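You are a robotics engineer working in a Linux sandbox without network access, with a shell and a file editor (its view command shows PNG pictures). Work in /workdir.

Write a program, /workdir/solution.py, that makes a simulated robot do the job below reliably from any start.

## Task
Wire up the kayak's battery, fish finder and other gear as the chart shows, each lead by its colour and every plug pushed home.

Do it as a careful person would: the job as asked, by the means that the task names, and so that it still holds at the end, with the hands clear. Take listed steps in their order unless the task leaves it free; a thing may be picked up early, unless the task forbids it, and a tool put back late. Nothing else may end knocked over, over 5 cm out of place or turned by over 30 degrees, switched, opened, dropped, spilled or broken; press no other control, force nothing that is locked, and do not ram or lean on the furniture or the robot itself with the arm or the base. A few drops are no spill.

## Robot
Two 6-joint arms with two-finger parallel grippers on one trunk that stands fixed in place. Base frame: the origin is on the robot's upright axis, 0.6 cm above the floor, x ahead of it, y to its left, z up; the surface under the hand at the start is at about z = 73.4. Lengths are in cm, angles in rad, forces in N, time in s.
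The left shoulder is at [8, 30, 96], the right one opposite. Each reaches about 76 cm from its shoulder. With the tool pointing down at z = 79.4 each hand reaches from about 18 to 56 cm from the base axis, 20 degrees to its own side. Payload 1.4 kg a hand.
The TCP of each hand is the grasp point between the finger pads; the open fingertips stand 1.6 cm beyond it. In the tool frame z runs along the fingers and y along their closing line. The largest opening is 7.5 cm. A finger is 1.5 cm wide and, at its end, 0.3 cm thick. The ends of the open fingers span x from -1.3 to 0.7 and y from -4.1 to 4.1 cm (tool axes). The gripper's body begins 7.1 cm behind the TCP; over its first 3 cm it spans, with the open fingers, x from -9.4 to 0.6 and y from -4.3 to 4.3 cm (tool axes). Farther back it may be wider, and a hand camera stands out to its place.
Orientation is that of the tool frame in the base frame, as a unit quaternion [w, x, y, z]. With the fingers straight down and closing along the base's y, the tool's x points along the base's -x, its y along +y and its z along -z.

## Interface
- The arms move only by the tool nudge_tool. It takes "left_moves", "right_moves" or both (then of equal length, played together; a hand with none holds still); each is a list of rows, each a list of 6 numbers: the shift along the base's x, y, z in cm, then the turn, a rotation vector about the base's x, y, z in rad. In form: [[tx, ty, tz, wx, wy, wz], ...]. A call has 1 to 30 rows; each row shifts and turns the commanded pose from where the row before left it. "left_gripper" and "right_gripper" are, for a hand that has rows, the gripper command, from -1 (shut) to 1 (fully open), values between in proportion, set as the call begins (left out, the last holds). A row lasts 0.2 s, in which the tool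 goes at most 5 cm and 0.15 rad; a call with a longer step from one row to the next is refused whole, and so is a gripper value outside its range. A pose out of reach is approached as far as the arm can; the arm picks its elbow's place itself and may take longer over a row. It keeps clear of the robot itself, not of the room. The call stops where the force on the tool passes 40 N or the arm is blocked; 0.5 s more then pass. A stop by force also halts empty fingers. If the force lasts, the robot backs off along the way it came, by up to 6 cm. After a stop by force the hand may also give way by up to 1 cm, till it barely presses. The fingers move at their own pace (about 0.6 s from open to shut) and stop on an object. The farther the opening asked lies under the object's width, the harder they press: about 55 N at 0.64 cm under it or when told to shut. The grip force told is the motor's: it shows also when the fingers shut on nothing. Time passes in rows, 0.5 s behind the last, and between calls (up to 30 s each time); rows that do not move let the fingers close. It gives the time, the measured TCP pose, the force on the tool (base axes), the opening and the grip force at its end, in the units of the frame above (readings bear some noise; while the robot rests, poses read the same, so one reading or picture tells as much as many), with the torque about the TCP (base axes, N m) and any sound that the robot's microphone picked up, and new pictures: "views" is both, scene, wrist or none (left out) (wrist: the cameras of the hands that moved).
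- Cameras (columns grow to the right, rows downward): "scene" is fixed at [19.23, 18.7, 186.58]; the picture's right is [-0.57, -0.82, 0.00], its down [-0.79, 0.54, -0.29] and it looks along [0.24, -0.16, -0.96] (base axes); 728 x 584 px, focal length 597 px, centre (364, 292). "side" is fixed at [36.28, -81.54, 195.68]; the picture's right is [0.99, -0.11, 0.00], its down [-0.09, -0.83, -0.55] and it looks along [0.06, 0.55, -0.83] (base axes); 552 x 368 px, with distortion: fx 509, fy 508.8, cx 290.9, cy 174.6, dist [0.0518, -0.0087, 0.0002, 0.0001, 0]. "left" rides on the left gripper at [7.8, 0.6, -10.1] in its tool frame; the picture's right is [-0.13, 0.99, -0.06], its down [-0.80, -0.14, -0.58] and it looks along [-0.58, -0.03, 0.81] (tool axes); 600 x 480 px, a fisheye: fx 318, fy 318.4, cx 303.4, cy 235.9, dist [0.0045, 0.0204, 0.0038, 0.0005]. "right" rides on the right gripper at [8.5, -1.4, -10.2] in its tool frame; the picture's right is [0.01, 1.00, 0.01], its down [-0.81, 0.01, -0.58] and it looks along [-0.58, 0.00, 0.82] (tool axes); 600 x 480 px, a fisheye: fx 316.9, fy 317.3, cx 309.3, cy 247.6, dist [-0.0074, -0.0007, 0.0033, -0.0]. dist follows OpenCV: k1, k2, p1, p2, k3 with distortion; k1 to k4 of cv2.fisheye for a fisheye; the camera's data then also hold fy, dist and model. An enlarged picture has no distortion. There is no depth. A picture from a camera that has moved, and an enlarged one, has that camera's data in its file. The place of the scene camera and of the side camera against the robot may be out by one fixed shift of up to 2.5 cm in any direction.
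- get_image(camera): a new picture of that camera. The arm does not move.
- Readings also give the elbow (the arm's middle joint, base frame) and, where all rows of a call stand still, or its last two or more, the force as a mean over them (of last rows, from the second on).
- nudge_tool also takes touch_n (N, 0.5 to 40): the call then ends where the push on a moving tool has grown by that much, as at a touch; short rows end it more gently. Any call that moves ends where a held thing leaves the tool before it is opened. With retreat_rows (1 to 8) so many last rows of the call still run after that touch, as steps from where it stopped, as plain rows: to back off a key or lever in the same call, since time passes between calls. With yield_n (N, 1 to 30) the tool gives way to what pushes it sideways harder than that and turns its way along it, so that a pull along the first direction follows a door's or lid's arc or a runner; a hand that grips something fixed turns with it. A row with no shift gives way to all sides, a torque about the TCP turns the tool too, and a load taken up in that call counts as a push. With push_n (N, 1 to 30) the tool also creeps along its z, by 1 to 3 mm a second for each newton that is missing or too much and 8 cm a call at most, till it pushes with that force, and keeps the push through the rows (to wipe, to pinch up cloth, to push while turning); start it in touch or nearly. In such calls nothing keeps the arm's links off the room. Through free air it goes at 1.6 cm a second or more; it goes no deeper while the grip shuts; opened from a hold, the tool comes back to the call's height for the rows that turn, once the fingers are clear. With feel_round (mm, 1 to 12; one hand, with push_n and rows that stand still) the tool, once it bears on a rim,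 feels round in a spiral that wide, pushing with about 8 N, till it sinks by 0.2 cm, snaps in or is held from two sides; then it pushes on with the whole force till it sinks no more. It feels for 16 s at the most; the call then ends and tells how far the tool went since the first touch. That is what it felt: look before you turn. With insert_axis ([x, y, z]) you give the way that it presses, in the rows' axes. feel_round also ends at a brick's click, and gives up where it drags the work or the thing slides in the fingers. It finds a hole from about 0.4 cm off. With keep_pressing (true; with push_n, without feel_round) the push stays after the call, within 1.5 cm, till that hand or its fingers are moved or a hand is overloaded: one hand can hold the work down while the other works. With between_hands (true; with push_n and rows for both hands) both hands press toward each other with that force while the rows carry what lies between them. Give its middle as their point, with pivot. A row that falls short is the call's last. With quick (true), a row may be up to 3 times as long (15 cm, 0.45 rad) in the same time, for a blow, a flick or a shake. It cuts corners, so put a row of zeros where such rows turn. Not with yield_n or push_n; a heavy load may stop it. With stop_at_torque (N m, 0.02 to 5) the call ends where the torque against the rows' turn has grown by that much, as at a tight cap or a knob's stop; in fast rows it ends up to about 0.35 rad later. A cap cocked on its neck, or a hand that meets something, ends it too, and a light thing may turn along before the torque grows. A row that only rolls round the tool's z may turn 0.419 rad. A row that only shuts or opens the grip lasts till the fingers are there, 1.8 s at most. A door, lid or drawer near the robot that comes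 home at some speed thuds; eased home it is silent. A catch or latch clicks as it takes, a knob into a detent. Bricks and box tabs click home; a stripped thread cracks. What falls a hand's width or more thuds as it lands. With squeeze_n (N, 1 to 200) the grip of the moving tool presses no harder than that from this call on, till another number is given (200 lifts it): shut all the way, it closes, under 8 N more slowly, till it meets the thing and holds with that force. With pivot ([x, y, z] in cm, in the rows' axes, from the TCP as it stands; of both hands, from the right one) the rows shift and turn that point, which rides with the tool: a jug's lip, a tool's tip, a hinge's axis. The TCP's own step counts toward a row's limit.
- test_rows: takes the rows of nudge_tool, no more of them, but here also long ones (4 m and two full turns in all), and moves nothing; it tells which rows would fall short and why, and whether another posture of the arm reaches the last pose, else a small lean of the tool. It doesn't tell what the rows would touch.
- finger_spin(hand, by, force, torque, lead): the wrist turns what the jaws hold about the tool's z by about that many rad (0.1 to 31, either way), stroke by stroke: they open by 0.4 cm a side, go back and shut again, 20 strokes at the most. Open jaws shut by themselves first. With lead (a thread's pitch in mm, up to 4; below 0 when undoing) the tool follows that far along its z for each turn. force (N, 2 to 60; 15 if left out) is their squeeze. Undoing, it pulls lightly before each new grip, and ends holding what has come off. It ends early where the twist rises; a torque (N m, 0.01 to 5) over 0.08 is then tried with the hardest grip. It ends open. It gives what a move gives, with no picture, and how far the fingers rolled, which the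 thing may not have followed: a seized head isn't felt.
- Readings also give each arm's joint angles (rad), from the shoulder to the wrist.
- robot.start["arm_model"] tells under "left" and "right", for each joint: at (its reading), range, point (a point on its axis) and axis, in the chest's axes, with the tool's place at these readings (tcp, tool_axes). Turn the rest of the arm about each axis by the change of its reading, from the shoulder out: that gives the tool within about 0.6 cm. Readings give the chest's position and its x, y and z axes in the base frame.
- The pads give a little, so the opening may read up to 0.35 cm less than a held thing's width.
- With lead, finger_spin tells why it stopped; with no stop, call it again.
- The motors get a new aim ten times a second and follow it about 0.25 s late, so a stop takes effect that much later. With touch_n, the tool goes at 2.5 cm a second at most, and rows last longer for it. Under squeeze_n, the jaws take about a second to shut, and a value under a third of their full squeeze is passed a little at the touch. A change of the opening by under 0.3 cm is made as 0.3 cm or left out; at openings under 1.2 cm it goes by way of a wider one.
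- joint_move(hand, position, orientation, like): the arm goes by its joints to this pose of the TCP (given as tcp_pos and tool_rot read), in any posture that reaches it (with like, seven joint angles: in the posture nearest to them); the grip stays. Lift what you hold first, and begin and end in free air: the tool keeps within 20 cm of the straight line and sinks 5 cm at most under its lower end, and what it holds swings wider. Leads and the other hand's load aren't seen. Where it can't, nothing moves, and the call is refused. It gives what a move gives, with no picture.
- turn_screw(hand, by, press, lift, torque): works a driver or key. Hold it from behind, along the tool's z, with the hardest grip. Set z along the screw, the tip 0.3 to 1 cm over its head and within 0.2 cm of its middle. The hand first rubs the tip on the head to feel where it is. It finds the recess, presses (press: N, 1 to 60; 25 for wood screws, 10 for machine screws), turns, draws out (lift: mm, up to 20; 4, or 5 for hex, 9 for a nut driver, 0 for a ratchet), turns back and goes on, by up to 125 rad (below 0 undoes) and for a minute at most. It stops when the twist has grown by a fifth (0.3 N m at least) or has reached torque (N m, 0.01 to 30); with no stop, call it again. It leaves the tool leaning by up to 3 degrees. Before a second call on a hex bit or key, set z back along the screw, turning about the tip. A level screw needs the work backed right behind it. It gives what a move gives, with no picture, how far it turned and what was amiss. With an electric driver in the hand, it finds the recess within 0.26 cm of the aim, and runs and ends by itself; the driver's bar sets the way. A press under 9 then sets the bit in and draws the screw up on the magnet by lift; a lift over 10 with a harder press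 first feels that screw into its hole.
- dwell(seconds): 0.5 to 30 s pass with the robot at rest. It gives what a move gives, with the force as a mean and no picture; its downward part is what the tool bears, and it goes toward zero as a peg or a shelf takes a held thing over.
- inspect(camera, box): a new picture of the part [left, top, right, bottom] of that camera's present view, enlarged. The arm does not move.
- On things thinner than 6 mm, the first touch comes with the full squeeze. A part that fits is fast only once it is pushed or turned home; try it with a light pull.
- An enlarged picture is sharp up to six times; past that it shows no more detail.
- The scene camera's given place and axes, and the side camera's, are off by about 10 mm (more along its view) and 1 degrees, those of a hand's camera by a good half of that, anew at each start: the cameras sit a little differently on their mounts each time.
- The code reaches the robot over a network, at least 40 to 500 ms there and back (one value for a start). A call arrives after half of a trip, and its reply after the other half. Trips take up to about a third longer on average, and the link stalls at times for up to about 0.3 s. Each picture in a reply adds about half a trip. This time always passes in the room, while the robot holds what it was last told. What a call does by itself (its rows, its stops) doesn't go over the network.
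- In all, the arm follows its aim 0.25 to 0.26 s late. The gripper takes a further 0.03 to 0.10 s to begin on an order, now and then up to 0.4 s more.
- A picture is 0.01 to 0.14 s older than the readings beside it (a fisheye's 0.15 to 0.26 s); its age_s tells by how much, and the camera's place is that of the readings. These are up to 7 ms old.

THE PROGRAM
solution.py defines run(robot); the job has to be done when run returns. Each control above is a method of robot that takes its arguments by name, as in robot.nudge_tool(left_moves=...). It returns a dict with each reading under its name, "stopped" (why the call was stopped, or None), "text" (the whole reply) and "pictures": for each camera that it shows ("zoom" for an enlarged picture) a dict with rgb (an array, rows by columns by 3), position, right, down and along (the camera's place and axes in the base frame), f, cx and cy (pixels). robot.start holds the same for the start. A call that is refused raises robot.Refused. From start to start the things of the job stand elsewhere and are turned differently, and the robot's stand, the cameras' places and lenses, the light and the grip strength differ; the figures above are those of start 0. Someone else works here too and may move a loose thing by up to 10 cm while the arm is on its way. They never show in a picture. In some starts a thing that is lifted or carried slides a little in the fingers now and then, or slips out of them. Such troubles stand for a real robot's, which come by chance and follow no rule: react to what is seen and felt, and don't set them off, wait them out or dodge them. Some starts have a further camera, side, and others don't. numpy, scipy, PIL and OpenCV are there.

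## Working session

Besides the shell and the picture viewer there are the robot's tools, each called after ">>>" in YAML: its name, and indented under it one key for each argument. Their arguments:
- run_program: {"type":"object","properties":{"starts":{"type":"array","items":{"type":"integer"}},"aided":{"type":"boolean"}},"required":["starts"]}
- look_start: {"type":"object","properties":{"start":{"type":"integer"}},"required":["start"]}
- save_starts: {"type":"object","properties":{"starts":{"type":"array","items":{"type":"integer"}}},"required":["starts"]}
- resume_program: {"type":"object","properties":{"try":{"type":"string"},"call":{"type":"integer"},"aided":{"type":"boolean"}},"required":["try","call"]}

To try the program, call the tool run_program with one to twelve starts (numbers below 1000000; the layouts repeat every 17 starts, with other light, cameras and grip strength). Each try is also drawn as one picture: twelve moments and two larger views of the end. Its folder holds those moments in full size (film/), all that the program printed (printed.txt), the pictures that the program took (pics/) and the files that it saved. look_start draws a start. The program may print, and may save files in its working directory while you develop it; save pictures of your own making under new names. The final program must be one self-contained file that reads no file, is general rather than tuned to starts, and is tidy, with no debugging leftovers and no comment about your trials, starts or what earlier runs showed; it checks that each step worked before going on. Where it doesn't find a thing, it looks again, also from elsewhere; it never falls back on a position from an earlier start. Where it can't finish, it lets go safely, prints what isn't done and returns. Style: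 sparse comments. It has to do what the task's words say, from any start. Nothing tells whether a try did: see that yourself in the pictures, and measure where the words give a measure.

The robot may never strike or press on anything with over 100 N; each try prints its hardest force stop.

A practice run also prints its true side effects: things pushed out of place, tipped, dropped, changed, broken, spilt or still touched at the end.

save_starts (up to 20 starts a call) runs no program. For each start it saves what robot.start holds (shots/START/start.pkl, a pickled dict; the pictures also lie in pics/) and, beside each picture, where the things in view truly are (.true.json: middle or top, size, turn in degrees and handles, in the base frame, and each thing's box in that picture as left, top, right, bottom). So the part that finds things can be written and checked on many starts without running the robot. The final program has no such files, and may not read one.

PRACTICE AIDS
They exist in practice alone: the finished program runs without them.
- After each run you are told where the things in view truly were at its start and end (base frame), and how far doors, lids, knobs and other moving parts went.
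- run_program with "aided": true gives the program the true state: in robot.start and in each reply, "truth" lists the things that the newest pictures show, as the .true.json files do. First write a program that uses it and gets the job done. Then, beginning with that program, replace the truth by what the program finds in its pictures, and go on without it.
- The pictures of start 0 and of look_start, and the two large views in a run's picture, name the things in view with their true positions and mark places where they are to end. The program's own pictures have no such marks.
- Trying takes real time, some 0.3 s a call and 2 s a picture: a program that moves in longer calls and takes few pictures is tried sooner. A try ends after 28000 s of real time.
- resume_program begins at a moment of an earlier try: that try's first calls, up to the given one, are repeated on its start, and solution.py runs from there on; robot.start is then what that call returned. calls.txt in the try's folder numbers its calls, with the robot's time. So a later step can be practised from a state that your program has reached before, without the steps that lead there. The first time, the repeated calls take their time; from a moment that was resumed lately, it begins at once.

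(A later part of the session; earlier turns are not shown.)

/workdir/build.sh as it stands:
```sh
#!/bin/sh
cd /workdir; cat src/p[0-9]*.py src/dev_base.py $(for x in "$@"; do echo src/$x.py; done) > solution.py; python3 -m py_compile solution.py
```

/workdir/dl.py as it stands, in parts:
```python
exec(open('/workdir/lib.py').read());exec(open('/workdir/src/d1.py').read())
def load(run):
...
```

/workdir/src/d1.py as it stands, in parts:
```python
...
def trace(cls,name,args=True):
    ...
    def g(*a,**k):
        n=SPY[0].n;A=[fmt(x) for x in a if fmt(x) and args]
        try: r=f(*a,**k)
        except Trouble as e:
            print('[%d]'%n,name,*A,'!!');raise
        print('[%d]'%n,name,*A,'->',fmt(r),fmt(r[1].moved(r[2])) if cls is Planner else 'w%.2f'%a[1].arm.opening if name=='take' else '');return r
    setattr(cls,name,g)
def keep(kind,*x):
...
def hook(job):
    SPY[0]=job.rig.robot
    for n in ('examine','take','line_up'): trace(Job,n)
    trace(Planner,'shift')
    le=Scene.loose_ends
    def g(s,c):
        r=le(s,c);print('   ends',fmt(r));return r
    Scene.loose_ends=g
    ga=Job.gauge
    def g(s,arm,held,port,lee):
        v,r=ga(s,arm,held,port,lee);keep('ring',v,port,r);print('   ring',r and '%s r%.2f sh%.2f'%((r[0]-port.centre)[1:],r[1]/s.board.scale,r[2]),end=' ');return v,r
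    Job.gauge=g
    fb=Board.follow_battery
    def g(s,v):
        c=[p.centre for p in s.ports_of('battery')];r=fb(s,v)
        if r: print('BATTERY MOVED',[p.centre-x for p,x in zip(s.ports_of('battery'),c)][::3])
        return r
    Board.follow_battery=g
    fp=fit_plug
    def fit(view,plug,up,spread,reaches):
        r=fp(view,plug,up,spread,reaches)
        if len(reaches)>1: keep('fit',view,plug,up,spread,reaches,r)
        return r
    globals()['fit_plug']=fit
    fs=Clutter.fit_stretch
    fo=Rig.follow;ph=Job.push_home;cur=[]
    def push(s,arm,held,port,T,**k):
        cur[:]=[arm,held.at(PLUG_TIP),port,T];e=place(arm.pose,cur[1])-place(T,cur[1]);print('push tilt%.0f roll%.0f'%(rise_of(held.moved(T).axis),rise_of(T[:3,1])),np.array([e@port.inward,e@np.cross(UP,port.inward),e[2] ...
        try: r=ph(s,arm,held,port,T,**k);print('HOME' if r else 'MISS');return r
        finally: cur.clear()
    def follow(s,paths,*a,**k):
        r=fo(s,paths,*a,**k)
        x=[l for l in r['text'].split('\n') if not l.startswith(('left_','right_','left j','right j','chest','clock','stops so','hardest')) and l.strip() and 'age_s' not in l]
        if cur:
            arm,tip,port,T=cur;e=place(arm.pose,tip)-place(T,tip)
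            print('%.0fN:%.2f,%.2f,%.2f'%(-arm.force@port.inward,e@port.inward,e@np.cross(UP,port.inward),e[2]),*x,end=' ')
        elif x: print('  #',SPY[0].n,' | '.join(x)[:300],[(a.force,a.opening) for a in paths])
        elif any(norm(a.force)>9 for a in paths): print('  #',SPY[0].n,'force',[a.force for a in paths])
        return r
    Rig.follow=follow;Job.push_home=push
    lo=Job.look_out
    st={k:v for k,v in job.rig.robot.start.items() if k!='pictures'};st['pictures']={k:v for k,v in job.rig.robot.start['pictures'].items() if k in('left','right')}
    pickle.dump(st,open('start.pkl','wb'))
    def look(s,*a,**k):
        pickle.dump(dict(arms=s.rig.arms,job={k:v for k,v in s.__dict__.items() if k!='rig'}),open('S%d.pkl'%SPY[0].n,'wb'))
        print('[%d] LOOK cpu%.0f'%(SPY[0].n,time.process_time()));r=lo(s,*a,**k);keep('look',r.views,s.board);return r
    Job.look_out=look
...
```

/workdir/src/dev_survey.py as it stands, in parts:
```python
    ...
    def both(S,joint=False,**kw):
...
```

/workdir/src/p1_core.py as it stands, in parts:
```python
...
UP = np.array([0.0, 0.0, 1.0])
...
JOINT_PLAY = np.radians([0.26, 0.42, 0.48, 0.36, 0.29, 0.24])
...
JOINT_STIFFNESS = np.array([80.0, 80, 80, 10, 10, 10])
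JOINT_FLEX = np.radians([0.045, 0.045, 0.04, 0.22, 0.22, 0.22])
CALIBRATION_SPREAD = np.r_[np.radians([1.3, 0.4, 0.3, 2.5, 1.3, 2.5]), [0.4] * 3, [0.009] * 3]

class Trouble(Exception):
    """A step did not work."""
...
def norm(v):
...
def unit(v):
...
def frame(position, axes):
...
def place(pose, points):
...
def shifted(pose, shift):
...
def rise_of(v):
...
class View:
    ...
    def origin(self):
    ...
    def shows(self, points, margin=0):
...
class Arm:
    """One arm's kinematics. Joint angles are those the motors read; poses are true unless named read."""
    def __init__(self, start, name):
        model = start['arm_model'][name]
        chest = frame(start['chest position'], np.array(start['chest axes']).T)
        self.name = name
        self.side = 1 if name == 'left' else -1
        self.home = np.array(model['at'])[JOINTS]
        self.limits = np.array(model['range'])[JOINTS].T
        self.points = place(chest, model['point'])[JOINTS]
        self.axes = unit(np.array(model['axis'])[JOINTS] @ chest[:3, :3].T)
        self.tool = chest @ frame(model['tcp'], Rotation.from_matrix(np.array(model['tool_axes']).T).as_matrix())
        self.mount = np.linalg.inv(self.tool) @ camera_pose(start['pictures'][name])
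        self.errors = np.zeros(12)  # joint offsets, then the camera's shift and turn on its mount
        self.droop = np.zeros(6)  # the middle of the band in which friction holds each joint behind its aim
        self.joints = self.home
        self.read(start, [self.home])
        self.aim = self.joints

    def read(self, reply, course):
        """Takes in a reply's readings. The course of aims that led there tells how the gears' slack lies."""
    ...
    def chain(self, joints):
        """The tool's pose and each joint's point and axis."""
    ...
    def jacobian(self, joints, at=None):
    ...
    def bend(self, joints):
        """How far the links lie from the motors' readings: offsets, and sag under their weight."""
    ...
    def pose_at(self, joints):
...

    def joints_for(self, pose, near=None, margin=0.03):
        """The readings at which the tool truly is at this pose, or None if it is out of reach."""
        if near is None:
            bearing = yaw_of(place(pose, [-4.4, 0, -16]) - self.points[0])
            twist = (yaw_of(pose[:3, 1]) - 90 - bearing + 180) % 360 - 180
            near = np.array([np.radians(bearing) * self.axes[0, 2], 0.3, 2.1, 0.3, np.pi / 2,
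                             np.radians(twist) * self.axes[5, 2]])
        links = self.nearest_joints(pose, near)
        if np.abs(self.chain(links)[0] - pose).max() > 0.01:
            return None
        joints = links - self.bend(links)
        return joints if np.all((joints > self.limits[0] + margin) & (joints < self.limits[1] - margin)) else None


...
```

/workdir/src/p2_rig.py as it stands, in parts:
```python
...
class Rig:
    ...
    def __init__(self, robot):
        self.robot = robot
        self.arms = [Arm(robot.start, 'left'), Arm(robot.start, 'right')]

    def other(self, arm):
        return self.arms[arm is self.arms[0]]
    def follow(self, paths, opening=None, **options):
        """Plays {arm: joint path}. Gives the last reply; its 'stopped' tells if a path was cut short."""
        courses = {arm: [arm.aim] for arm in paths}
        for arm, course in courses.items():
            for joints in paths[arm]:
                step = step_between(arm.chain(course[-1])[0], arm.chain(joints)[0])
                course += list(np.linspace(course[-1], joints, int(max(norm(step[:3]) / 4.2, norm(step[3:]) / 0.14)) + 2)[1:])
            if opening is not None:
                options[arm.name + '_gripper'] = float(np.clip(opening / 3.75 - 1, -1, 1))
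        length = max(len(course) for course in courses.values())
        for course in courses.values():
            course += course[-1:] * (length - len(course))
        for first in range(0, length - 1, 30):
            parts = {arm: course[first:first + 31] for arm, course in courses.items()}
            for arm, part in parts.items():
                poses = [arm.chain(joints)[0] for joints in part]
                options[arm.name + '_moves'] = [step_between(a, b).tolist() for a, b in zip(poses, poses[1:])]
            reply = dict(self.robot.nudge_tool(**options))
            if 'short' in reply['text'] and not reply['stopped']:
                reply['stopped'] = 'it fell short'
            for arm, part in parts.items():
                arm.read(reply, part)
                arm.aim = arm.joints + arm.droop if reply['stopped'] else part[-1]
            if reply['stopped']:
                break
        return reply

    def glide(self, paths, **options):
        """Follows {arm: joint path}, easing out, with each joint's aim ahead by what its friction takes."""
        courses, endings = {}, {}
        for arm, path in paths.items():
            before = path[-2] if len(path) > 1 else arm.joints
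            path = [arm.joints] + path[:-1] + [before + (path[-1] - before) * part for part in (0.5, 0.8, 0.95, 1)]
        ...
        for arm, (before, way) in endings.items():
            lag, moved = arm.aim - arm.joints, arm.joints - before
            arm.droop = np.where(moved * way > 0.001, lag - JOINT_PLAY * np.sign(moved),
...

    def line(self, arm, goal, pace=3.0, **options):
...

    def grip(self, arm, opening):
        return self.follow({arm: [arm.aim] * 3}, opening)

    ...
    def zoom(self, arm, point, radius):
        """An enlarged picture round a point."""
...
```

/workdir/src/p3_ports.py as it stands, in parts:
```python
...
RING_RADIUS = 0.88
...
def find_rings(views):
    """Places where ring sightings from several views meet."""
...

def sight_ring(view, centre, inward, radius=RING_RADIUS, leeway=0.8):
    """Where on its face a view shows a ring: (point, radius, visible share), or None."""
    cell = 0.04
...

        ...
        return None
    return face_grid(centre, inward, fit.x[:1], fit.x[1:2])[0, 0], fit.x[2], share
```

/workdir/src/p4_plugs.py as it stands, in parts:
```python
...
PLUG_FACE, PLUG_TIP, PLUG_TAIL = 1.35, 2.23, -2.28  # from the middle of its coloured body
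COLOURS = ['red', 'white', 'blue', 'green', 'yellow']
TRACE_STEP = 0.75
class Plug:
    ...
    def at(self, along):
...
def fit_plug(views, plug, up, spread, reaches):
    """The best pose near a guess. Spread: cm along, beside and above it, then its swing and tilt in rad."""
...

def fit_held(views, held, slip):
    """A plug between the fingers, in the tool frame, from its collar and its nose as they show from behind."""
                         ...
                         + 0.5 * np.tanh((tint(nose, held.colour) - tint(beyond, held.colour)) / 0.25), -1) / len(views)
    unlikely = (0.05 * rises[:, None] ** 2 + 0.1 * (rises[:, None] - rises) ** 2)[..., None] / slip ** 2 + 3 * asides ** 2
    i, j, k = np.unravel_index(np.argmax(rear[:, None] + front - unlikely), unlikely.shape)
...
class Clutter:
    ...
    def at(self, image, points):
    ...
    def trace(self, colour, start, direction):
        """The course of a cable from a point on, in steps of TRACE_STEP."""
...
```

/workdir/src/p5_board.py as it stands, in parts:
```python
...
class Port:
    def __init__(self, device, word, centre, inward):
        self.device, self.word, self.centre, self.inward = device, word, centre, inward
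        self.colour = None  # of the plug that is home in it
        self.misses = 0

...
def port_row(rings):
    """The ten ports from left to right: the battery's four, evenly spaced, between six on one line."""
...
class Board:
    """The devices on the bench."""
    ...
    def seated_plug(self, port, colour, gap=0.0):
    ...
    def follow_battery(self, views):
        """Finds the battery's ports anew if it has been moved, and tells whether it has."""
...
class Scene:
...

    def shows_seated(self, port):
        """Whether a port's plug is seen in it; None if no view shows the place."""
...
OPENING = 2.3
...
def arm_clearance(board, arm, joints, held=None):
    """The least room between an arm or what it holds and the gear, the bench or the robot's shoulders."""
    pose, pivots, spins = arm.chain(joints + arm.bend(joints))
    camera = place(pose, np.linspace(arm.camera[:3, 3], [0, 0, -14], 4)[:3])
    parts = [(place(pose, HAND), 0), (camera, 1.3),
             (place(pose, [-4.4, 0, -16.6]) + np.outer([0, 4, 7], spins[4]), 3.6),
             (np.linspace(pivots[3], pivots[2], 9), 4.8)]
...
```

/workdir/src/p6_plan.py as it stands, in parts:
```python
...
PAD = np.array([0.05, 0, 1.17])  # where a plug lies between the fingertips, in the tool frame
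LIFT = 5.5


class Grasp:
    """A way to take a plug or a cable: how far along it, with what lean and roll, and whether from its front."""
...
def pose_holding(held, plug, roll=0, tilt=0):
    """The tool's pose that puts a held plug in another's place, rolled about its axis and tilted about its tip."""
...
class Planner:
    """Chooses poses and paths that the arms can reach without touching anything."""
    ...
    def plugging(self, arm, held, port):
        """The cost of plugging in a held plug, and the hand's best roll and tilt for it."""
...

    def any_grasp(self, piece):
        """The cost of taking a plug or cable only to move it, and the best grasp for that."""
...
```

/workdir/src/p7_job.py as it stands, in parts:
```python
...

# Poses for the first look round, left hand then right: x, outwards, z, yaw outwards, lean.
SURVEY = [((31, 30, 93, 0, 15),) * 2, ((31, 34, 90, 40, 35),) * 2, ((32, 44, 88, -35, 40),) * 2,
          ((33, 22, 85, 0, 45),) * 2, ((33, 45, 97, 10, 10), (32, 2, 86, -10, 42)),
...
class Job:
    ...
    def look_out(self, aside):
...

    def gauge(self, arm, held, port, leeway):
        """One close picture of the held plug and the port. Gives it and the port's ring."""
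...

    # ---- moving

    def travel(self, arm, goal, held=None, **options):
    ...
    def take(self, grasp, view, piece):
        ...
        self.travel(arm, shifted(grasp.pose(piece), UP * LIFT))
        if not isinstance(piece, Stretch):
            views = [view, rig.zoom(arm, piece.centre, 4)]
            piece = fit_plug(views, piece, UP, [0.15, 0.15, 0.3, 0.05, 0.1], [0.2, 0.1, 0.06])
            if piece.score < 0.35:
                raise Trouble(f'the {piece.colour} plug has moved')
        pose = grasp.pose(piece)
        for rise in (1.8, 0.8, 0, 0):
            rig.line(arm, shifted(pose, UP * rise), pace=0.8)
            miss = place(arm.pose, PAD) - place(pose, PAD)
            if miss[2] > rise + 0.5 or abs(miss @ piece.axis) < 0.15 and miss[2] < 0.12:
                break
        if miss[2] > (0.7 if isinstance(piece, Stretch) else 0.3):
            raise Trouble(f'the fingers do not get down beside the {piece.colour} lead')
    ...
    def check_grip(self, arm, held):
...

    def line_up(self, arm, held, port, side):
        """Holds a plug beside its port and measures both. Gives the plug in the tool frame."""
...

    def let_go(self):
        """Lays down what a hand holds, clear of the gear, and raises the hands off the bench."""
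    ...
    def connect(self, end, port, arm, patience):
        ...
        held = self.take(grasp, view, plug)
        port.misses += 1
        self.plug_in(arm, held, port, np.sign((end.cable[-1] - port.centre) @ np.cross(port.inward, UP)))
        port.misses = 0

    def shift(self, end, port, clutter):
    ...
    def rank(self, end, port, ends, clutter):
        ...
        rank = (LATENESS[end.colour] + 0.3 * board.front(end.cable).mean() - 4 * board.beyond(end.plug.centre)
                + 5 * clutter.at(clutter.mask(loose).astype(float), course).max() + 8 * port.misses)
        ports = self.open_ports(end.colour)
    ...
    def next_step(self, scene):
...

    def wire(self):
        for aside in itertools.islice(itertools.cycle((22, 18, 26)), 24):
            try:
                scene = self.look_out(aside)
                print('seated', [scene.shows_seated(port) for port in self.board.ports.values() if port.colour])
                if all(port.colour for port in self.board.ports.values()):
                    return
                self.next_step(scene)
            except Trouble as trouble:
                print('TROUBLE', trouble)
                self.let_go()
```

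View /workdir/tmp/a.jpg

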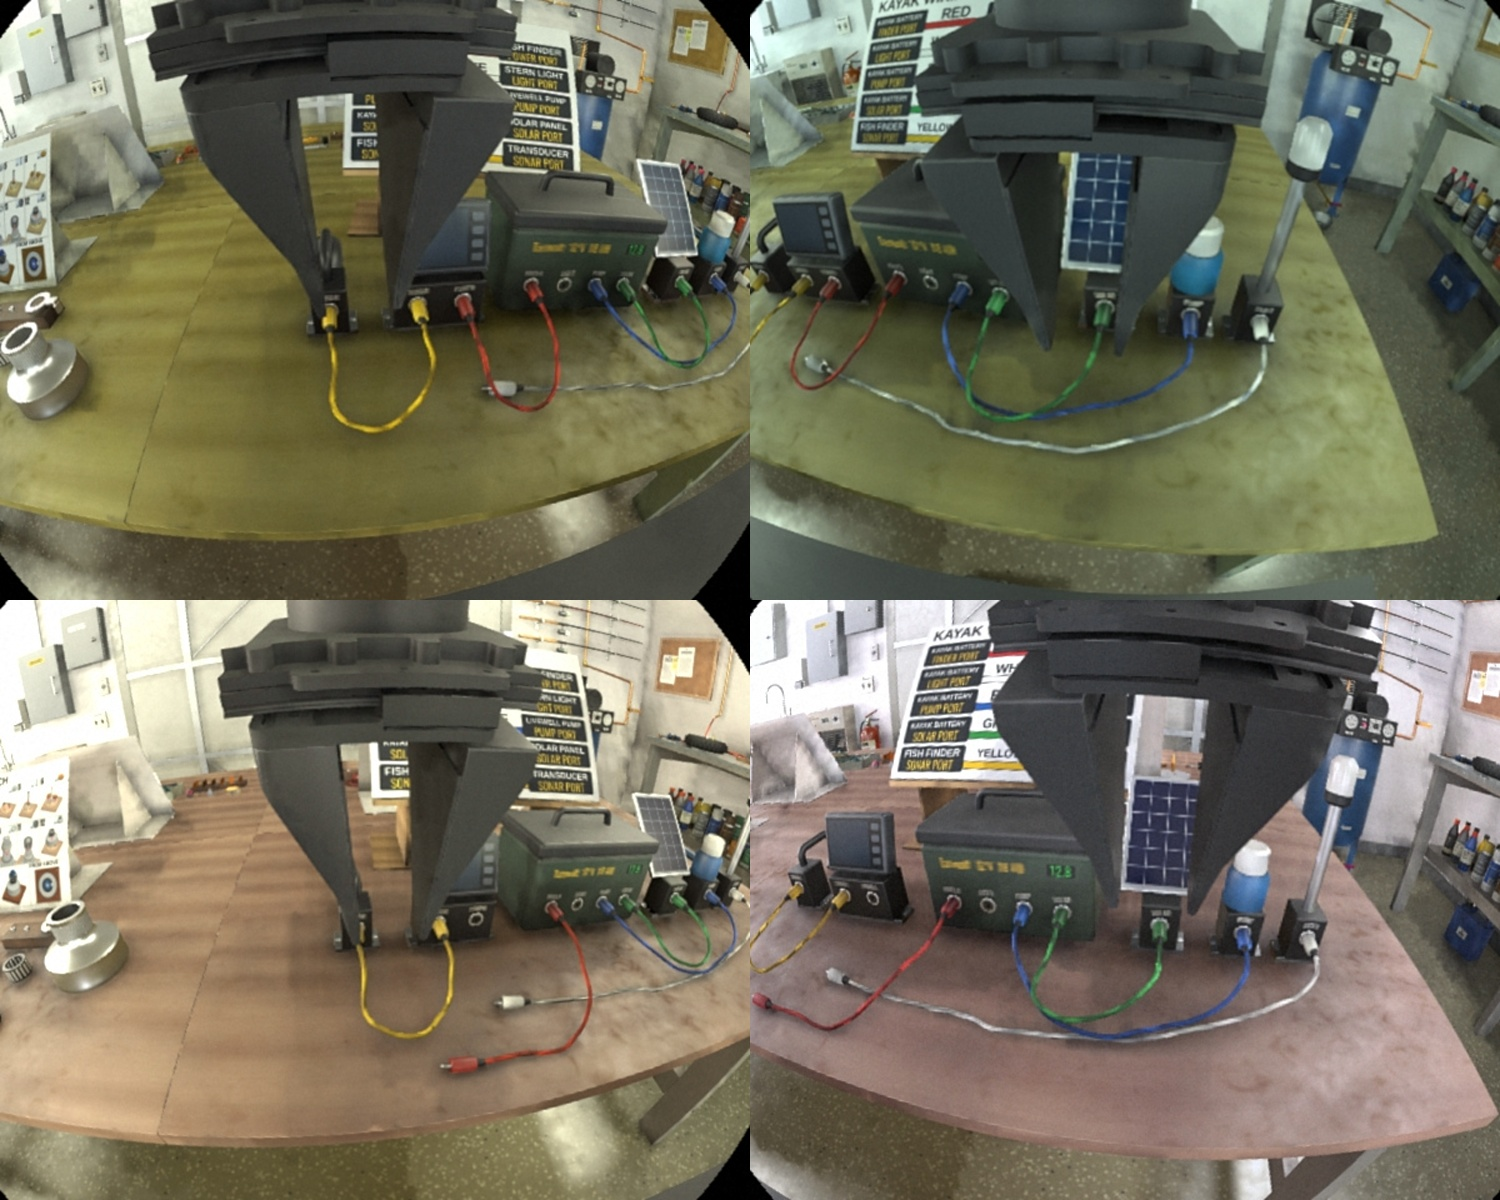

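```bash
cd /workdir && cat > ed.py <<'E'
def sub(f,a,b,n=1):
    p='/workdir/src/'+f;s=open(p).read()
    assert s.count(a)>=1,('missing',f,a[:60])
    open(p,'w').write(s.replace(a,b) if n==0 else s.replace(a,b,n))
def cut(f,a,b,new):
    p='/workdir/src/'+f;s=open(p).read();i=s.index(a);j=s.index(b,i+1) if b else len(s)
    open(p,'w').write(s[:i]+new+s[j:])
P1,P2,P3,P4,P5,P6,P7='p1_core.py p2_rig.py p3_ports.py p4_plugs.py p5_board.py p6_plan.py p7_job.py'.split()
E
python3 - <<'E'
from ed import *
sub(P1,"        self.aim = self.joints\n","        self.aim, self.aim_known = self.joints, True\n")
sub(P1,"    def joints_for(",'''    def loading(self, joints, point, direction):
        """The joints' torques per newton that a point of the tool pushes with, and the most that they can push."""
        torques = direction @ self.jacobian(joints, place(self.chain(joints)[0], point))[:3] / 100
        room = np.minimum(MOST_LAG, np.where(torques > 0, self.limits[1] - joints, joints - self.limits[0]) - 0.06)
        return torques, np.min(np.maximum(room, 0.03) * JOINT_STIFFNESS / (np.abs(torques) + 1e-6))

    def joints_for(''')
sub(P1,"CALIBRATION_SPREAD =","MOST_LAG = 0.46  # rad; an arm counts as blocked when a joint lags little more than this\nCALIBRATION_SPREAD =")
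sub(P2,"Arm(robot.start, 'right')]\n","Arm(robot.start, 'right')]\n        self.sounds = ''\n")
sub(P2,'''                arm.aim = arm.joints + arm.droop if reply['stopped'] else part[-1]
''','''                arm.aim = arm.joints + arm.droop if reply['stopped'] else part[-1]
                arm.aim_known &= not reply['stopped']
''')
sub(P2,'''            if 'short' in''','''            self.sounds += reply['text'].partition('heard:')[2].partition('\\n')[0]
            if 'short' in''')
sub(P2,'''            lag, moved = arm.aim''','''            if not arm.aim_known:
                arm.aim, arm.aim_known = arm.joints + arm.droop + JOINT_PLAY * way, True
            lag, moved = arm.aim''')
sub(P2,'''    def grip(''','''    def heard(self, sound):
        """Whether a sound was heard since this was last asked."""
        sounds, self.sounds = self.sounds, ''
        return sound in sounds

    def grip(''')
sub(P5,"(place(pose, [-4.4, 0, -16.6]) + np.outer([0, 4, 7], spins[4]), 3.6)","(wrist + np.outer([0, 4, 7], unit(pivots[4] - wrist)), 3.6)")
sub(P5,"    pose, pivots, spins = arm.chain(joints + arm.bend(joints))\n","    pose, pivots, _ = arm.chain(joints + arm.bend(joints))\n    wrist = place(pose, [-4.4, 0, -16.6])\n")
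sub(P5,'''        self.colour = None  # of the plug that is home in it
''','''        self.colour = None  # of the plug that is in it
        self.home = False
''')
cut(P5,"    def shows_seated","\n\n# ---",'''    def shows_seated(self, port, colour):
        """Whether a plug is seen in a port; None if no view shows the place."""
        plug = self.board.seated_plug(port, colour)
        views = [view for view in self.views if view.shows(plug.at(np.linspace(-2, 1.3, 5)), 5).all()
                 and abs(view.origin[1] - plug.centre[1]) < 32]
        scores = [fit_plug([view], plug, UP, [0.3, 0.3, 0.05, 0.03, 0.03], [0.2]).score for view in views]
        return bool(max(scores) > (0.52 if colour == 'white' else 0.29)) if scores else None
''')
sub(P6,"    def any_grasp",'''    def pressing(self, port):
        """The grip on a plug in its port that can push hardest: (arm, the plug in the tool frame, roll)."""
        plug, best = self.board.seated_plug(port, port.colour), (np.inf, None)
        for arm, lean, roll in itertools.product(self.arms, (58, 54, 49), (0, -15, 15, -30, 30)):
            held = Grasp(arm, -0.6, lean).held(plug)
            pose = pose_holding(held, plug, roll)
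            cost = self.cost(arm, [pose, shifted(pose, UP * 3 - port.inward * 1.5)], least=0.1)
            if cost < np.inf:
                strength = arm.loading(arm.joints_for(pose), held.at(PLUG_TIP), port.inward)[1]
                cost += abs(roll) / 8 + 2 * max(0, HARDEST_PUSH - strength) + norm(arm.pose[:3, 3] - plug.centre) / 3
                best = (cost, (arm, held, roll)) if cost < best[0] else best
        if not best[1]:
            raise Trouble(f'the plug in {port} cannot be reached')
        return best[1]

    def any_grasp''')
sub(P6,"LIFT = 5.5\n","LIFT = 5.5\nHARDEST_PUSH = 31\n")
cut(P7,"        if not isinstance(piece, Stretch):\n            views","        if miss[2] > (0.7",'''        if not isinstance(piece, Stretch):
            views = [view, rig.zoom(arm, piece.centre, 4)]
            closer = fit_plug(views, piece, UP, [0.15, 0.15, 0.3, 0.05, 0.1], [0.2, 0.1, 0.06])
            piece = closer if closer.score > 0.3 else piece
        pose = grasp.pose(piece)
        for rise in (1.8, 0.8, 0, 0):
            rig.line(arm, shifted(pose, UP * rise), pace=0.8)
            miss = place(arm.pose, PAD) - place(pose, PAD)
            if miss[2] > rise + 1.3 or abs(miss @ piece.axis) < 0.15 and miss[2] < 0.12:
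                break
''')
cut(P7,"    def gauge(","    # ---- moving",'''    def gauge(self, arm, held, port):
        """One close picture of the held plug and the port."""
        self.check_grip(arm, held)
        centre = place(arm.pose, held.centre)
        return self.rig.zoom(arm, (centre + port.centre) / 2, 2.2 + norm(np.cross(centre - port.centre, port.inward)) / 2)

''')
cut(P7,"    def line_up(","    def let_go(",'''    # ---- plugging in

    def before_port(self, arm, held, port, gap):
        """The tool's pose with the held plug's tip so far in front of the port."""
        cost, *angles = self.planner.plugging(arm, held, port)
        if cost == np.inf:
            raise Trouble(f'the {held.colour} plug sits badly in the fingers')
        return pose_holding(held, self.board.seated_plug(port, held.colour, PIN * held.scale + gap), *angles)

    def line_up(self, arm, held, port, side):
        """Holds a plug beside its port, then before it, and measures both. Gives the plug in the tool frame."""
        board, right = self.board, np.cross(port.inward, UP)
        before, share = self.before_port(arm, held, port, 3), 0.3
        for aside in (1.4, 3, -3):
            self.travel(arm, shifted(before, (right * aside * side + UP * 2.3) * board.scale), held)
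            if port.device == 'battery' and board.follow_battery([self.rig.look(arm)]):
                raise Trouble('the battery has moved')
            view = self.gauge(arm, held, port)
            ring = sight_ring(view, port.centre, port.inward, RING_RADIUS * board.scale)
            if ring and ring[1] > share:
                port.centre, share = ring
            if share > 0.5:
                break
        if share <= 0.3:
            raise Trouble(f'the port {port} is not seen')
        self.rig.line(arm, self.before_port(arm, held, port, 2.4), pace=1.1)
        held = fit_held([view, self.gauge(arm, held, port)], held)
        if held.score < 0.6:
            raise Trouble(f'the {held.colour} plug has slipped in the fingers')
        return held

    def plug_in(self, arm, held, port, side):
        rig = self.rig
        for _ in range(3):
            across, up = TRIAL_OFFSETS[port.misses % len(TRIAL_OFFSETS)]
            port.misses += 1
            held = self.line_up(arm, held, port, side)
            touching = shifted(self.before_port(arm, held, port, 0), np.cross(port.inward, UP) * across + UP * up)
            for gap in (1.2, 0.5, 0):
                rig.line(arm, shifted(touching, -port.inward * gap), pace=0.3 + gap / 3)
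            if norm(place(arm.pose, held.centre) - place(touching, held.centre)) < 0.9:
                port.home = self.push(arm, held, port, touching)
            if not port.home:
                rig.line(arm, shifted(touching, -port.inward * 2.2), pace=0.6)
            if port.home or (place(arm.pose, held.at(PLUG_TIP)) - port.centre) @ port.inward > -0.6:
                port.colour, port.misses = held.colour, 0
                return self.release(arm, port, None if port.home else shifted(touching, port.inward * 0.4))
        raise Trouble(f'the {held.colour} plug does not go into {port}')

    def push(self, arm, held, port, touching):
        """Pushes straight along the port, harder and harder. Tells whether the plug snapped home."""
        rig, tip = self.rig, held.at(PLUG_TIP)
        joints, deeper = (arm.joints_for(shifted(touching, port.inward * depth), arm.joints, -0.1) for depth in (0, 1))
        lag = arm.droop + JOINT_PLAY * np.tanh((deeper - joints) / 0.003)
        torques, strength = arm.loading(joints, tip, port.inward)
        depth, last, snapped = 0, 0, False

        def press(forces):
            # The joints are springs: each aim lies as far beyond its place as its share of the push needs.
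            aims = joints + (deeper - joints) * depth + lag + np.outer(forces, torques * (1 / JOINT_STIFFNESS + JOINT_FLEX))
            return rig.follow({arm: list(aims)})['stopped']

        rig.heard('snap')
        for force in np.unique(np.minimum([3, 9, 13, 16, 19, 22, 25, 28, HARDEST_PUSH], strength)):
            stopped = press([(last + force) / 2] + [force] * 3)
            last, snapped = 0 if stopped else force, rig.heard('snap')
            miss = place(arm.pose_at(arm.joints - JOINT_FLEX * torques * last), tip) - place(touching, tip)
            depth = miss @ port.inward
            if snapped or stopped or depth > 1.7 or norm(miss - port.inward * depth) > 0.7:
                break
        press([last * 0.6, last * 0.3, 0])
        return snapped or rig.heard('snap')

    def release(self, arm, port, rest=None):
        """Lets go of a plug in its port, from a pose in which the arm is slack."""
        if rest is not None:
            self.rig.line(arm, rest, pace=0.8)
        self.rig.follow({arm: [arm.joints + arm.droop]})
        self.rig.grip(arm, OPENING)
        self.rig.line(arm, shifted(arm.pose, UP * 3 - port.inward * 1.5), pace=0.8)

    def press_home(self, port):
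        """Takes a plug that sits in its port with a lower hand, which can push harder, and pushes it home."""
        rig = self.rig
        port.misses += 1
        arm, held, roll = self.planner.pressing(port)
        touching = pose_holding(held, self.board.seated_plug(port, port.colour, PIN * held.scale), roll)
        pose = shifted(touching, port.inward * 0.45)
        self.travel(arm, shifted(pose, UP * 3 - port.inward), opening=OPENING)
        for rise in (1.6, 0.6, 0):
            rig.line(arm, shifted(pose, UP * rise), pace=0.8)
        rig.grip(arm, 0)
        if arm.opening < 0.8:
            port.colour = None
        else:
            port.home = self.push(arm, held, port, touching) or port.misses > 1
        self.release(arm, port)

''')
sub(P7,"        port.misses += 1\n        self.plug_in(arm, held, port, np.sign((end.cable[-1] - port.centre) @ np.cross(port.inward, UP)))\n        port.misses = 0\n","        self.plug_in(arm, held, port, np.sign((end.cable[-1] - port.centre) @ np.cross(port.inward, UP)))\n")
sub(P7,"+ 8 * port.misses","+ 3 * port.misses")
sub(P7,"\n# Poses for the first","TRIAL_OFFSETS = [(0, 0), (0, 0), (0, 0.2), (0, 0), (0, -0.2), (0.2, 0), (0, 0), (-0.2, 0)]  # across and up\n\n# Poses for the first")
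cut(P7,"    def wire(",None,'''    def wire(self):
        ports = self.board.ports.values()
        for aside in itertools.islice(itertools.cycle((22, 18, 26)), 30):
            try:
                unsure = [port for port in ports if port.colour and not port.home and port.misses < 4]
                if unsure:
                    self.press_home(unsure[0])
                    continue
                scene = self.look_out(aside)
                print('seated', [scene.shows_seated(port, port.colour) for port in ports if port.colour])
                if all(port.colour for port in ports):
                    return
                self.next_step(scene)
            except Trouble as trouble:
                print('TROUBLE', trouble)
                self.let_go()
''')
sub(P4,"def fit_held(views, held, slip):","def fit_held(views, held):")
sub(P4,"unlikely = (0.05 * rises[:, None] ** 2 + 0.1 * (rises[:, None] - rises) ** 2)[..., None] / slip ** 2 + 3 * asides ** 2","unlikely = (0.7 * rises[:, None] ** 2 + 1.3 * (rises[:, None] - rises) ** 2)[..., None] + 3 * asides ** 2")
sub(P4,"COLOURS =","PIN = PLUG_TIP - PLUG_FACE\nCOLOURS =")
sub(P3,"(point, radius, visible share)","(point, visible share)")
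sub(P3,"[0, 0], fit.x[2], share","[0, 0], share")
sub(P3,"def sight_ring(view, centre, inward, radius=RING_RADIUS, leeway=0.8)","def sight_ring(view, centre, inward, radius, leeway=0.8)")
D='d1.py'
cut(D,"    ga=Job.gauge","    fb=Board",'''    sr=sight_ring
    def g(v,c,*a):
        r=sr(v,c,*a);keep('ring',v,c,a,r);print('ring',r and '%s %.1f'%((r[0]-c)[1:],r[1]),end=' ');return r
    globals()['sight_ring']=g
    fh=fit_held
    def g(v,h):
        r=fh(v,h);keep('held',v,h,r);d=(r.at(PLUG_TIP)-h.at(PLUG_TIP));print('held',np.array([d[1],d@np.cross(h.axis,[0,1,0])]),end=' ');return r
    globals()['fit_held']=g
    trace(Planner,'pressing')
''')
sub(D,"if cls is Planner else","if name=='shift' else")
sub(D,"ph=Job.push_home","ph=Job.push");sub(D,"Job.push_home=push","Job.push=push")
sub(D,"print('%.0fN:%.2f,%.2f,%.2f'%(-arm.force@port.inward,e@port.inward,e@np.cross(UP,port.inward),e[2]),*x,end=' ')",
 "t=arm.loading(arm.joints,tip,port.inward)[0];f=(arm.aim-arm.joints-arm.droop)[3]*10/t[3];e=place(arm.pose_at(arm.joints-JOINT_FLEX*t*f),tip)-place(T,tip)\n            print('%.0fN:%.2f,%.2f,%.2f'%(f,e@port.inward,e@np.cross(UP,port.inward),e[2]),*x,end=' ')")
E
cat > tmp/h.py <<'E'
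exec(open('dl.py').read())
for f in sorted(glob.glob('runs/00[89]_*/D.pkl')):
    g='tmp/B%s.pkl'%f[14:16]
    if not os.path.exists(g):
        D=pickle.load(open(f,'rb'));pickle.dump((Board(port_row(find_rings(D['V']))),D['arms']),open(g,'wb'))
    b,arms=pickle.load(open(g,'rb'));P=Planner(b,arms);o=[]
    for p in b.ports.values(): p.colour='red'
    for p in b.ports.values():
        try:
            arm,held,roll=P.pressing(p);pose=pose_holding(held,b.seated_plug(p,'red'),roll)
            o.append('%s%d/%d:%.0f'%(arm.name[0],round(rise_of(held.axis)),roll,arm.loading(arm.joints_for(pose),held.at(PLUG_TIP),p.inward)[1]))
        except Trouble: o.append('--')
    print(f[14:16],*o)
E
python3 tmp/h.py
```

```text
34 l58/0:31 l58/15:32 l58/0:33 l58/0:37 l58/0:40 l58/0:43 l58/0:46 r58/-30:32 r58/30:31 r58/30:32
35 l58/-15:31 l58/0:28 l58/0:29 l58/0:28 l58/0:29 r58/0:42 r49/0:37 r58/0:34 r58/0:30 r58/0:29
36 l58/-30:30 l58/30:31 l58/30:33 l58/0:40 r58/0:35 r58/0:33 r58/0:31 r58/0:30 r58/30:32 r58/30:33
37 l58/30:31 l58/15:31 l58/0:31 r58/0:34 r58/0:32 r58/0:31 r58/-15:31 r58/30:32 r58/-30:32 r58/0:30
38 l54/-30:31 l58/-30:31 l58/30:31 l58/30:31 r58/0:47 r58/0:50 r58/0:51 r58/0:32 r58/-15:30 r58/30:31
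39 l58/0:30 l58/30:32 l58/30:33 l58/15:30 l58/0:30 l58/0:31 l58/0:33 r58/0:32 r58/-15:31 r58/30:32
40 l58/30:29 l58/30:31 l58/0:28 r58/0:32 r58/0:30 r58/-15:31 r58/30:31 r58/-15:30 r58/30:32 r58/15:30
41 l58/0:29 l58/15:31 l58/0:31 l58/0:38 r58/0:32 r58/0:30 r58/-15:30 r58/30:30 r58/30:30 r58/30:31
42 l58/0:29 l58/15:31 l58/0:31 l58/0:43 r58/0:34 r58/0:32 r58/0:30 r58/-15:31 r54/30:30 r58/15:31
43 l58/-15:30 l58/0:27 l58/30:32 l58/0:30 l58/0:32 l58/0:35 r58/0:40 r58/0:31 r58/-30:33 r54/30:30
44 l58/0:29 l58/0:29 l58/15:31 l58/0:46 l58/0:51 l58/0:50 r58/0:29 r58/0:30 r58/-30:33 r58/30:33
45 l54/-30:31 l58/0:32 l58/0:34 l58/0:35 r58/0:45 r58/0:41 r58/0:38 r58/-15:31 r54/30:32 r58/0:31
46 l58/0:31 l58/0:29 l58/0:29 l58/0:34 l58/0:37 l58/0:39 r58/0:33 r58/0:35 r58/0:32 r58/0:31
47 l58/0:29 l58/0:30 l58/0:31 l58/0:44 r58/0:34 r58/0:32 r58/0:30 r58/-15:31 r54/30:30 r58/15:31
48 l58/-30:31 l58/30:31 l58/-30:30 l58/0:44 l58/0:48 l58/0:46 l58/0:44 r58/-30:31 r58/30:30 r58/30:31
49 l58/-30:31 l58/30:33 l58/15:31 l49/0:34 l49/0:33 l49/0:33 r58/-30:30 r58/-30:33 r58/0:26 r58/30:33
50 l58/-30:32 l58/30:32 l58/15:31 l58/0:36 r58/0:45 r49/0:34 r58/0:37 r58/-15:32 r54/30:31 r58/15:32
```

```bash
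cd /workdir && python3 - <<'E'
from ed import *
sub(P7,"def push(self, arm, held, port, touching):","def push(self, arm, held, port, touching, most):")
sub(P7,"np.minimum([3, 9, 13, 16, 19, 22, 25, 28, HARDEST_PUSH], strength)","np.minimum([3, 9, 13, 16, 19, 22, 25, 28, 31], min(most, strength))")
sub(P7,"self.push(arm, held, port, touching)\n","self.push(arm, held, port, touching, most=22)\n")
sub(P7,"self.push(arm, held, port, touching) or","self.push(arm, held, port, touching, most=HARDEST_PUSH) or")
E
./build.sh d1
```

```text
(no output)
```

>>> run_program:
  starts: [34,36,39,40,41,42]

```text
start 34: the program ran to its end; ended at 1305 s after 614 calls; force stops 0; side effects: none; picture: runs/021_start34/film.png
truly, at the start (base frame, cm): white lead middle [32.9, -9.7, 73.6]; white plug middle [31.4, 19.4, 74.1], turned -4.0 degrees; white plug middle [40.8, -38.2, 74.1], turned -11.0 degrees; blue lead middle [44.2, -19.4, 73.7]; blue plug middle [44.4, 1.1, 74.1], turned 11.0 degrees; blue plug middle [42.5, -39.6, 74.1], turned -156.0 degrees; yellow lead middle [43.6, 24.0, 73.9]; yellow plug middle [48.4, 39.8, 74.1], turned -112.0 degrees; yellow plug middle [40.0, 7.9, 74.1], turned -18.0 degrees; green lead middle [46.0, -29.3, 73.9]; green plug middle [46.6, -14.4, 74.1], turned -102.0 degrees; green plug middle [48.2, -44.0, 74.1], turned -109.0 degrees; red lead middle [44.3, 31.5, 73.7]; red plug middle [42.8, 47.8, 74.1], turned -84.0 degrees; red plug middle [47.8, 15.4, 74.1], turned 6.0 degrees; kayak battery middle [58.0, 7.6, 82.0], turned -85.0 degrees
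truly, at the end (base frame, cm): white lead middle [40.3, -12.8, 75.0]; white plug middle [49.9, 9.2, 77.6], turned 2.0 degrees; white plug middle [53.6, -32.8, 77.7], turned 156.0 degrees; blue lead middle [41.6, -26.2, 75.6]; blue plug middle [43.6, -14.3, 74.3], turned -165.0 degrees; blue plug middle [53.3, -25.0, 77.7], turned 162.0 degrees; yellow lead middle [42.2, 33.4, 77.1]; yellow plug middle [50.6, 27.2, 77.7], turned -87.0 degrees; yellow plug middle [50.3, 37.6, 77.7], turned -88.0 degrees; green lead middle [44.3, -7.3, 76.7]; green plug middle [50.7, -0.2, 77.6], turned 12.0 degrees; green plug middle [52.9, -15.4, 77.8], turned -4.0 degrees; red lead middle [41.6, 19.0, 76.5]; red plug middle [50.8, 21.9, 77.7], turned 61.0 degrees; red plug middle [49.5, 13.9, 77.6], turned -88.0 degrees; kayak battery middle [58.0, 7.6, 82.0], turned -85.0 degrees

start 36: the program ran to its end; ended at 791 s after 430 calls; force stops 0; side effects: none; picture: runs/021_start36/film.png
truly, at the start (base frame, cm): white lead middle [37.1, 11.4, 74.7]; white plug middle [29.2, 40.4, 75.1], turned -1.0 degrees; white plug middle [45.0, -17.6, 75.1], turned 3.0 degrees; blue lead middle [36.7, -14.0, 74.7]; blue plug middle [32.2, 6.0, 75.1], turned 168.0 degrees; blue plug middle [39.5, -34.4, 75.1], turned 154.0 degrees; yellow lead middle [36.8, 30.5, 74.7]; yellow plug middle [37.9, 46.9, 75.1], turned -18.0 degrees; yellow plug middle [37.7, 14.0, 75.1], turned -148.0 degrees; green lead middle [47.7, -26.2, 74.7]; green plug middle [47.5, -10.2, 75.1], turned -23.0 degrees; green plug middle [48.3, -42.1, 75.1], turned 14.0 degrees; red lead middle [39.7, 22.8, 74.9]; red plug middle [42.5, 37.8, 75.1], turned -118.0 degrees; red plug middle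 [43.4, 7.8, 75.1], turned 27.0 degrees; kayak battery middle [54.9, -1.2, 83.1], turned -81.0 degrees
truly, at the end (base frame, cm): white lead middle [37.1, -13.3, 75.7]; white plug middle [33.0, 16.0, 75.1], turned -149.0 degrees; white plug middle [50.6, -35.1, 78.9], turned 81.0 degrees; blue lead middle [39.5, -16.9, 76.5]; blue plug middle [47.4, -4.8, 78.7], turned 52.0 degrees; blue plug middle [50.4, -27.1, 78.7], turned 142.0 degrees; yellow lead middle [38.7, 30.7, 78.5]; yellow plug middle [47.0, 35.4, 78.8], turned 93.0 degrees; yellow plug middle [47.2, 24.9, 78.9], turned -80.0 degrees; green lead middle [47.7, -26.2, 74.7]; green plug middle [47.5, -10.2, 75.1], turned -23.0 degrees; green plug middle [48.3, -42.1, 75.1], turned 14.0 degrees; red lead middle [38.6, 12.4, 77.8]; red plug middle [47.5, 19.7, 78.7], turned -76.0 degrees; red plug middle [45.8, 4.6, 78.8], turned -79.0 degrees; kayak battery middle [54.9, -1.2, 83.1], turned -81.0 degrees

start 39: the program ran to its end; ended at 1167 s after 595 calls; force stops 0; side effects: white lead is still touched; picture: runs/021_start39/film.png
truly, at the start (base frame, cm): white lead middle [43.6, 7.7, 75.2]; white plug middle [40.5, 36.1, 75.4], turned 13.0 degrees; white plug middle [30.7, -13.6, 74.4], turned 163.0 degrees; blue lead middle [32.5, -12.4, 74.3]; blue plug middle [33.6, 6.8, 75.5], turned -23.0 degrees; blue plug middle [39.3, -31.2, 75.4], turned -149.0 degrees; yellow lead middle [31.7, 32.0, 75.0]; yellow plug middle [31.7, 47.2, 75.4], turned -21.0 degrees; yellow plug middle [40.5, 19.4, 75.4], turned -115.0 degrees; green lead middle [51.3, -16.2, 75.0]; green plug middle [45.9, -1.0, 75.4], turned 142.0 degrees; green plug middle [55.8, -31.6, 75.4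], turned 173.0 degrees; red lead middle [47.8, 37.9, 75.0]; red plug middle [48.6, 54.5, 75.4], turned -132.0 degrees; red plug middle [48.6, 21.3, 75.4], turned -142.0 degrees; kayak battery middle [59.8, 14.5, 83.6], turned -90.0 degrees
truly, at the end (base frame, cm): white lead middle [38.2, -24.9, 73.3]; white plug middle [31.9, -26.0, 50.0], turned -115.0 degrees; white plug middle [56.3, -23.9, 79.1], turned -88.0 degrees; blue lead middle [45.5, -2.7, 77.6]; blue plug middle [51.4, 11.9, 79.1], turned 80.0 degrees; blue plug middle [55.6, -15.9, 79.1], turned 97.0 degrees; yellow lead middle [41.7, 40.4, 78.1]; yellow plug middle [50.1, 46.2, 79.1], turned 91.0 degrees; yellow plug middle [50.8, 35.9, 79.2], turned 76.0 degrees; green lead middle [51.2, -16.3, 75.0]; green plug middle [43.9, -2.0, 75.4], turned -173.0 degrees; green plug middle [55.8, -31.6, 75.4], turned 69.0 degrees; red lead middle [43.9, 22.8, 78.0]; red plug middle [51.3, 30.6, 79.1], turned -55.0 degrees; red plug middle [51.1, 21.7, 79.2], turned -51.0 degrees; kayak battery middle [59.5, 14.5, 83.6], turned -89.0 degrees

start 40: the program ran to its end; ended at 1172 s after 666 calls; force stops 0; side effects: blue lead is still touched; picture: runs/021_start40/film.png
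truly, at the start (base frame, cm): white lead middle [37.9, -18.0, 74.5]; white plug middle [44.7, 7.6, 74.9], turned 13.0 degrees; white plug middle [35.5, -45.6, 74.9], turned -9.0 degrees; blue lead middle [47.9, -27.1, 74.5]; blue plug middle [43.6, -8.5, 74.9], turned 106.0 degrees; blue plug middle [48.2, -47.6, 74.9], turned -177.0 degrees; yellow lead middle [30.8, 21.0, 74.5]; yellow plug middle [33.6, 37.3, 74.9], turned -38.0 degrees; yellow plug middle [29.4, 4.5, 74.9], turned -150.0 degrees; green lead middle [36.9, -37.0, 74.8]; green plug middle [36.8, -21.1, 75.0], turned -98.0 degrees; green plug middle [39.3, -52.8, 74.9], turned 27.0 degrees; red lead middle [38.1, 15.8, 74.5]; red plug middle [43.5, 31.3, 74.9], turned -22.0 degrees; red plug middle [31.7, 0.6, 74.9], turned -69.0 degrees; kayak battery middle [54.4, -3.7, 82.9], turned -74.0 degrees
truly, at the end (base frame, cm): white lead middle [35.4, -25.8, 76.1]; white plug middle [46.1, -3.8, 78.5], turned -67.0 degrees; white plug middle [47.1, -43.4, 78.5], turned 151.0 degrees; blue lead middle [37.7, -40.1, 79.8]; blue plug middle [31.6, -29.2, 75.5], turned -116.0 degrees; blue plug middle [47.4, -35.4, 78.5], turned 123.0 degrees; yellow lead middle [39.9, 22.4, 77.5]; yellow plug middle [48.9, 27.1, 78.6], turned 177.0 degrees; yellow plug middle [48.4, 16.7, 78.5], turned 90.0 degrees; green lead middle [40.0, -19.5, 77.1]; green plug middle [48.8, -12.7, 78.5], turned 43.0 degrees; green plug middle [47.8, -25.9, 78.5], turned -145.0 degrees; red lead middle [38.3, 6.9, 77.5]; red plug middle [48.3, 11.4, 78.6], turned -157.0 degrees; red plug middle [44.8, 0.8, 78.5], turned 141.0 degrees; kayak battery middle [54.4, -3.7, 82.9], turned -74.0 degrees

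start 41: the program ran to its end; ended at 1967 s after 1039 calls; force stops 0; side effects: none; picture: runs/021_start41/film.png
truly, at the start (base frame, cm): white lead middle [44.4, -2.3, 73.4]; white plug middle [40.3, 27.3, 73.7], turned 178.0 degrees; white plug middle [41.1, -31.0, 73.8], turned -115.0 degrees; blue lead middle [51.4, -22.7, 73.4]; blue plug middle [50.5, -2.3, 73.8], turned -172.0 degrees; blue plug middle [53.1, -42.2, 73.8], turned -2.0 degrees; yellow lead middle [40.1, 22.4, 73.3]; yellow plug middle [40.6, 37.8, 73.7], turned -152.0 degrees; yellow plug middle [41.3, 6.3, 73.7], turned -2.0 degrees; green lead middle [44.0, -24.7, 73.3]; green plug middle [44.1, -8.8, 73.7], turned 12.0 degrees; green plug middle [39.8, -39.8, 73.7], turned 164.0 degrees; red lead middle [53.2, 21.4, 73.3]; red plug middle [50.9, 37.1, 73.7], turned 17.0 degrees; red plug middle [52.8, 5.9, 73.7], turned -118.0 degrees; kayak battery middle [60.1, -5.3, 81.6], turned -90.0 degrees
truly, at the end (base frame, cm): white lead middle [42.4, -17.7, 75.4]; white plug middle [52.2, -2.9, 77.3], turned 95.0 degrees; white plug middle [54.6, -38.8, 77.3], turned -94.0 degrees; blue lead middle [45.1, -20.7, 75.1]; blue plug middle [52.2, -7.7, 77.3], turned 24.0 degrees; blue plug middle [54.8, -30.8, 77.2], turned 98.0 degrees; yellow lead middle [42.6, 31.0, 74.1]; yellow plug middle [54.9, 38.2, 73.8], turned -86.0 degrees; yellow plug middle [40.1, 20.1, 74.2], turned 53.0 degrees; green lead middle [45.2, -17.7, 75.7]; green plug middle [52.0, -12.3, 77.2], turned 47.0 degrees; green plug middle [55.2, -21.4, 77.3], turned -146.0 degrees; red lead middle [46.4, 10.8, 76.1]; red plug middle [55.5, 16.1, 77.2], turned -2.0 degrees; red plug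 middle [52.2, 1.8, 77.3], turned 90.0 degrees; kayak battery middle [60.1, -5.3, 81.6], turned -90.0 degrees

start 42: the program ran to its end; ended at 825 s after 443 calls; force stops 0; side effects: none; picture: runs/021_start42/film.png
truly, at the start (base frame, cm): white lead middle [28.4, -0.6, 74.3]; white plug middle [29.3, 29.1, 74.7], turned -38.0 degrees; white plug middle [26.3, -30.2, 74.7], turned -13.0 degrees; blue lead middle [31.1, -20.9, 74.3]; blue plug middle [36.8, -1.1, 74.7], turned -30.0 degrees; blue plug middle [25.5, -40.6, 74.7], turned 175.0 degrees; yellow lead middle [45.5, 27.4, 74.3]; yellow plug middle [51.1, 42.2, 74.7], turned -64.0 degrees; yellow plug middle [46.8, 11.3, 74.7], turned -174.0 degrees; green lead middle [44.4, -20.8, 74.3]; green plug middle [46.8, -5.5, 74.7], turned -139.0 degrees; green plug middle [36.4, -34.2, 74.7], turned -44.0 degrees; red lead middle [43.2, 21.1, 74.7]; red plug middle [37.0, 34.5, 74.7], turned -12.0 degrees; red plug middle [42.2, 6.8, 74.8], turned -147.0 degrees; kayak battery middle [55.9, -2.7, 82.7], turned -85.0 degrees
truly, at the end (base frame, cm): white lead middle [33.2, -19.6, 76.0]; white plug middle [47.8, -1.0, 78.3], turned 100.0 degrees; white plug middle [44.0, -39.2, 78.4], turned -85.0 degrees; blue lead middle [37.5, -18.3, 76.5]; blue plug middle [48.2, -5.8, 78.3], turned -8.0 degrees; blue plug middle [44.8, -31.2, 78.3], turned -152.0 degrees; yellow lead middle [41.1, 27.1, 77.5]; yellow plug middle [50.4, 31.0, 78.4], turned 173.0 degrees; yellow plug middle [49.2, 20.6, 78.4], turned -93.0 degrees; green lead middle [38.9, -16.3, 77.4]; green plug middle [48.7, -10.3, 78.3], turned -155.0 degrees; green plug middle [45.8, -21.9, 78.2], turned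 -88.0 degrees; red lead middle [40.3, 11.1, 77.5]; red plug middle [48.8, 15.4, 78.4], turned 129.0 degrees; red plug middle [47.4, 3.6, 78.3], turned 127.0 degrees; kayak battery middle [56.0, -2.7, 82.7], turned -85.0 degrees
```

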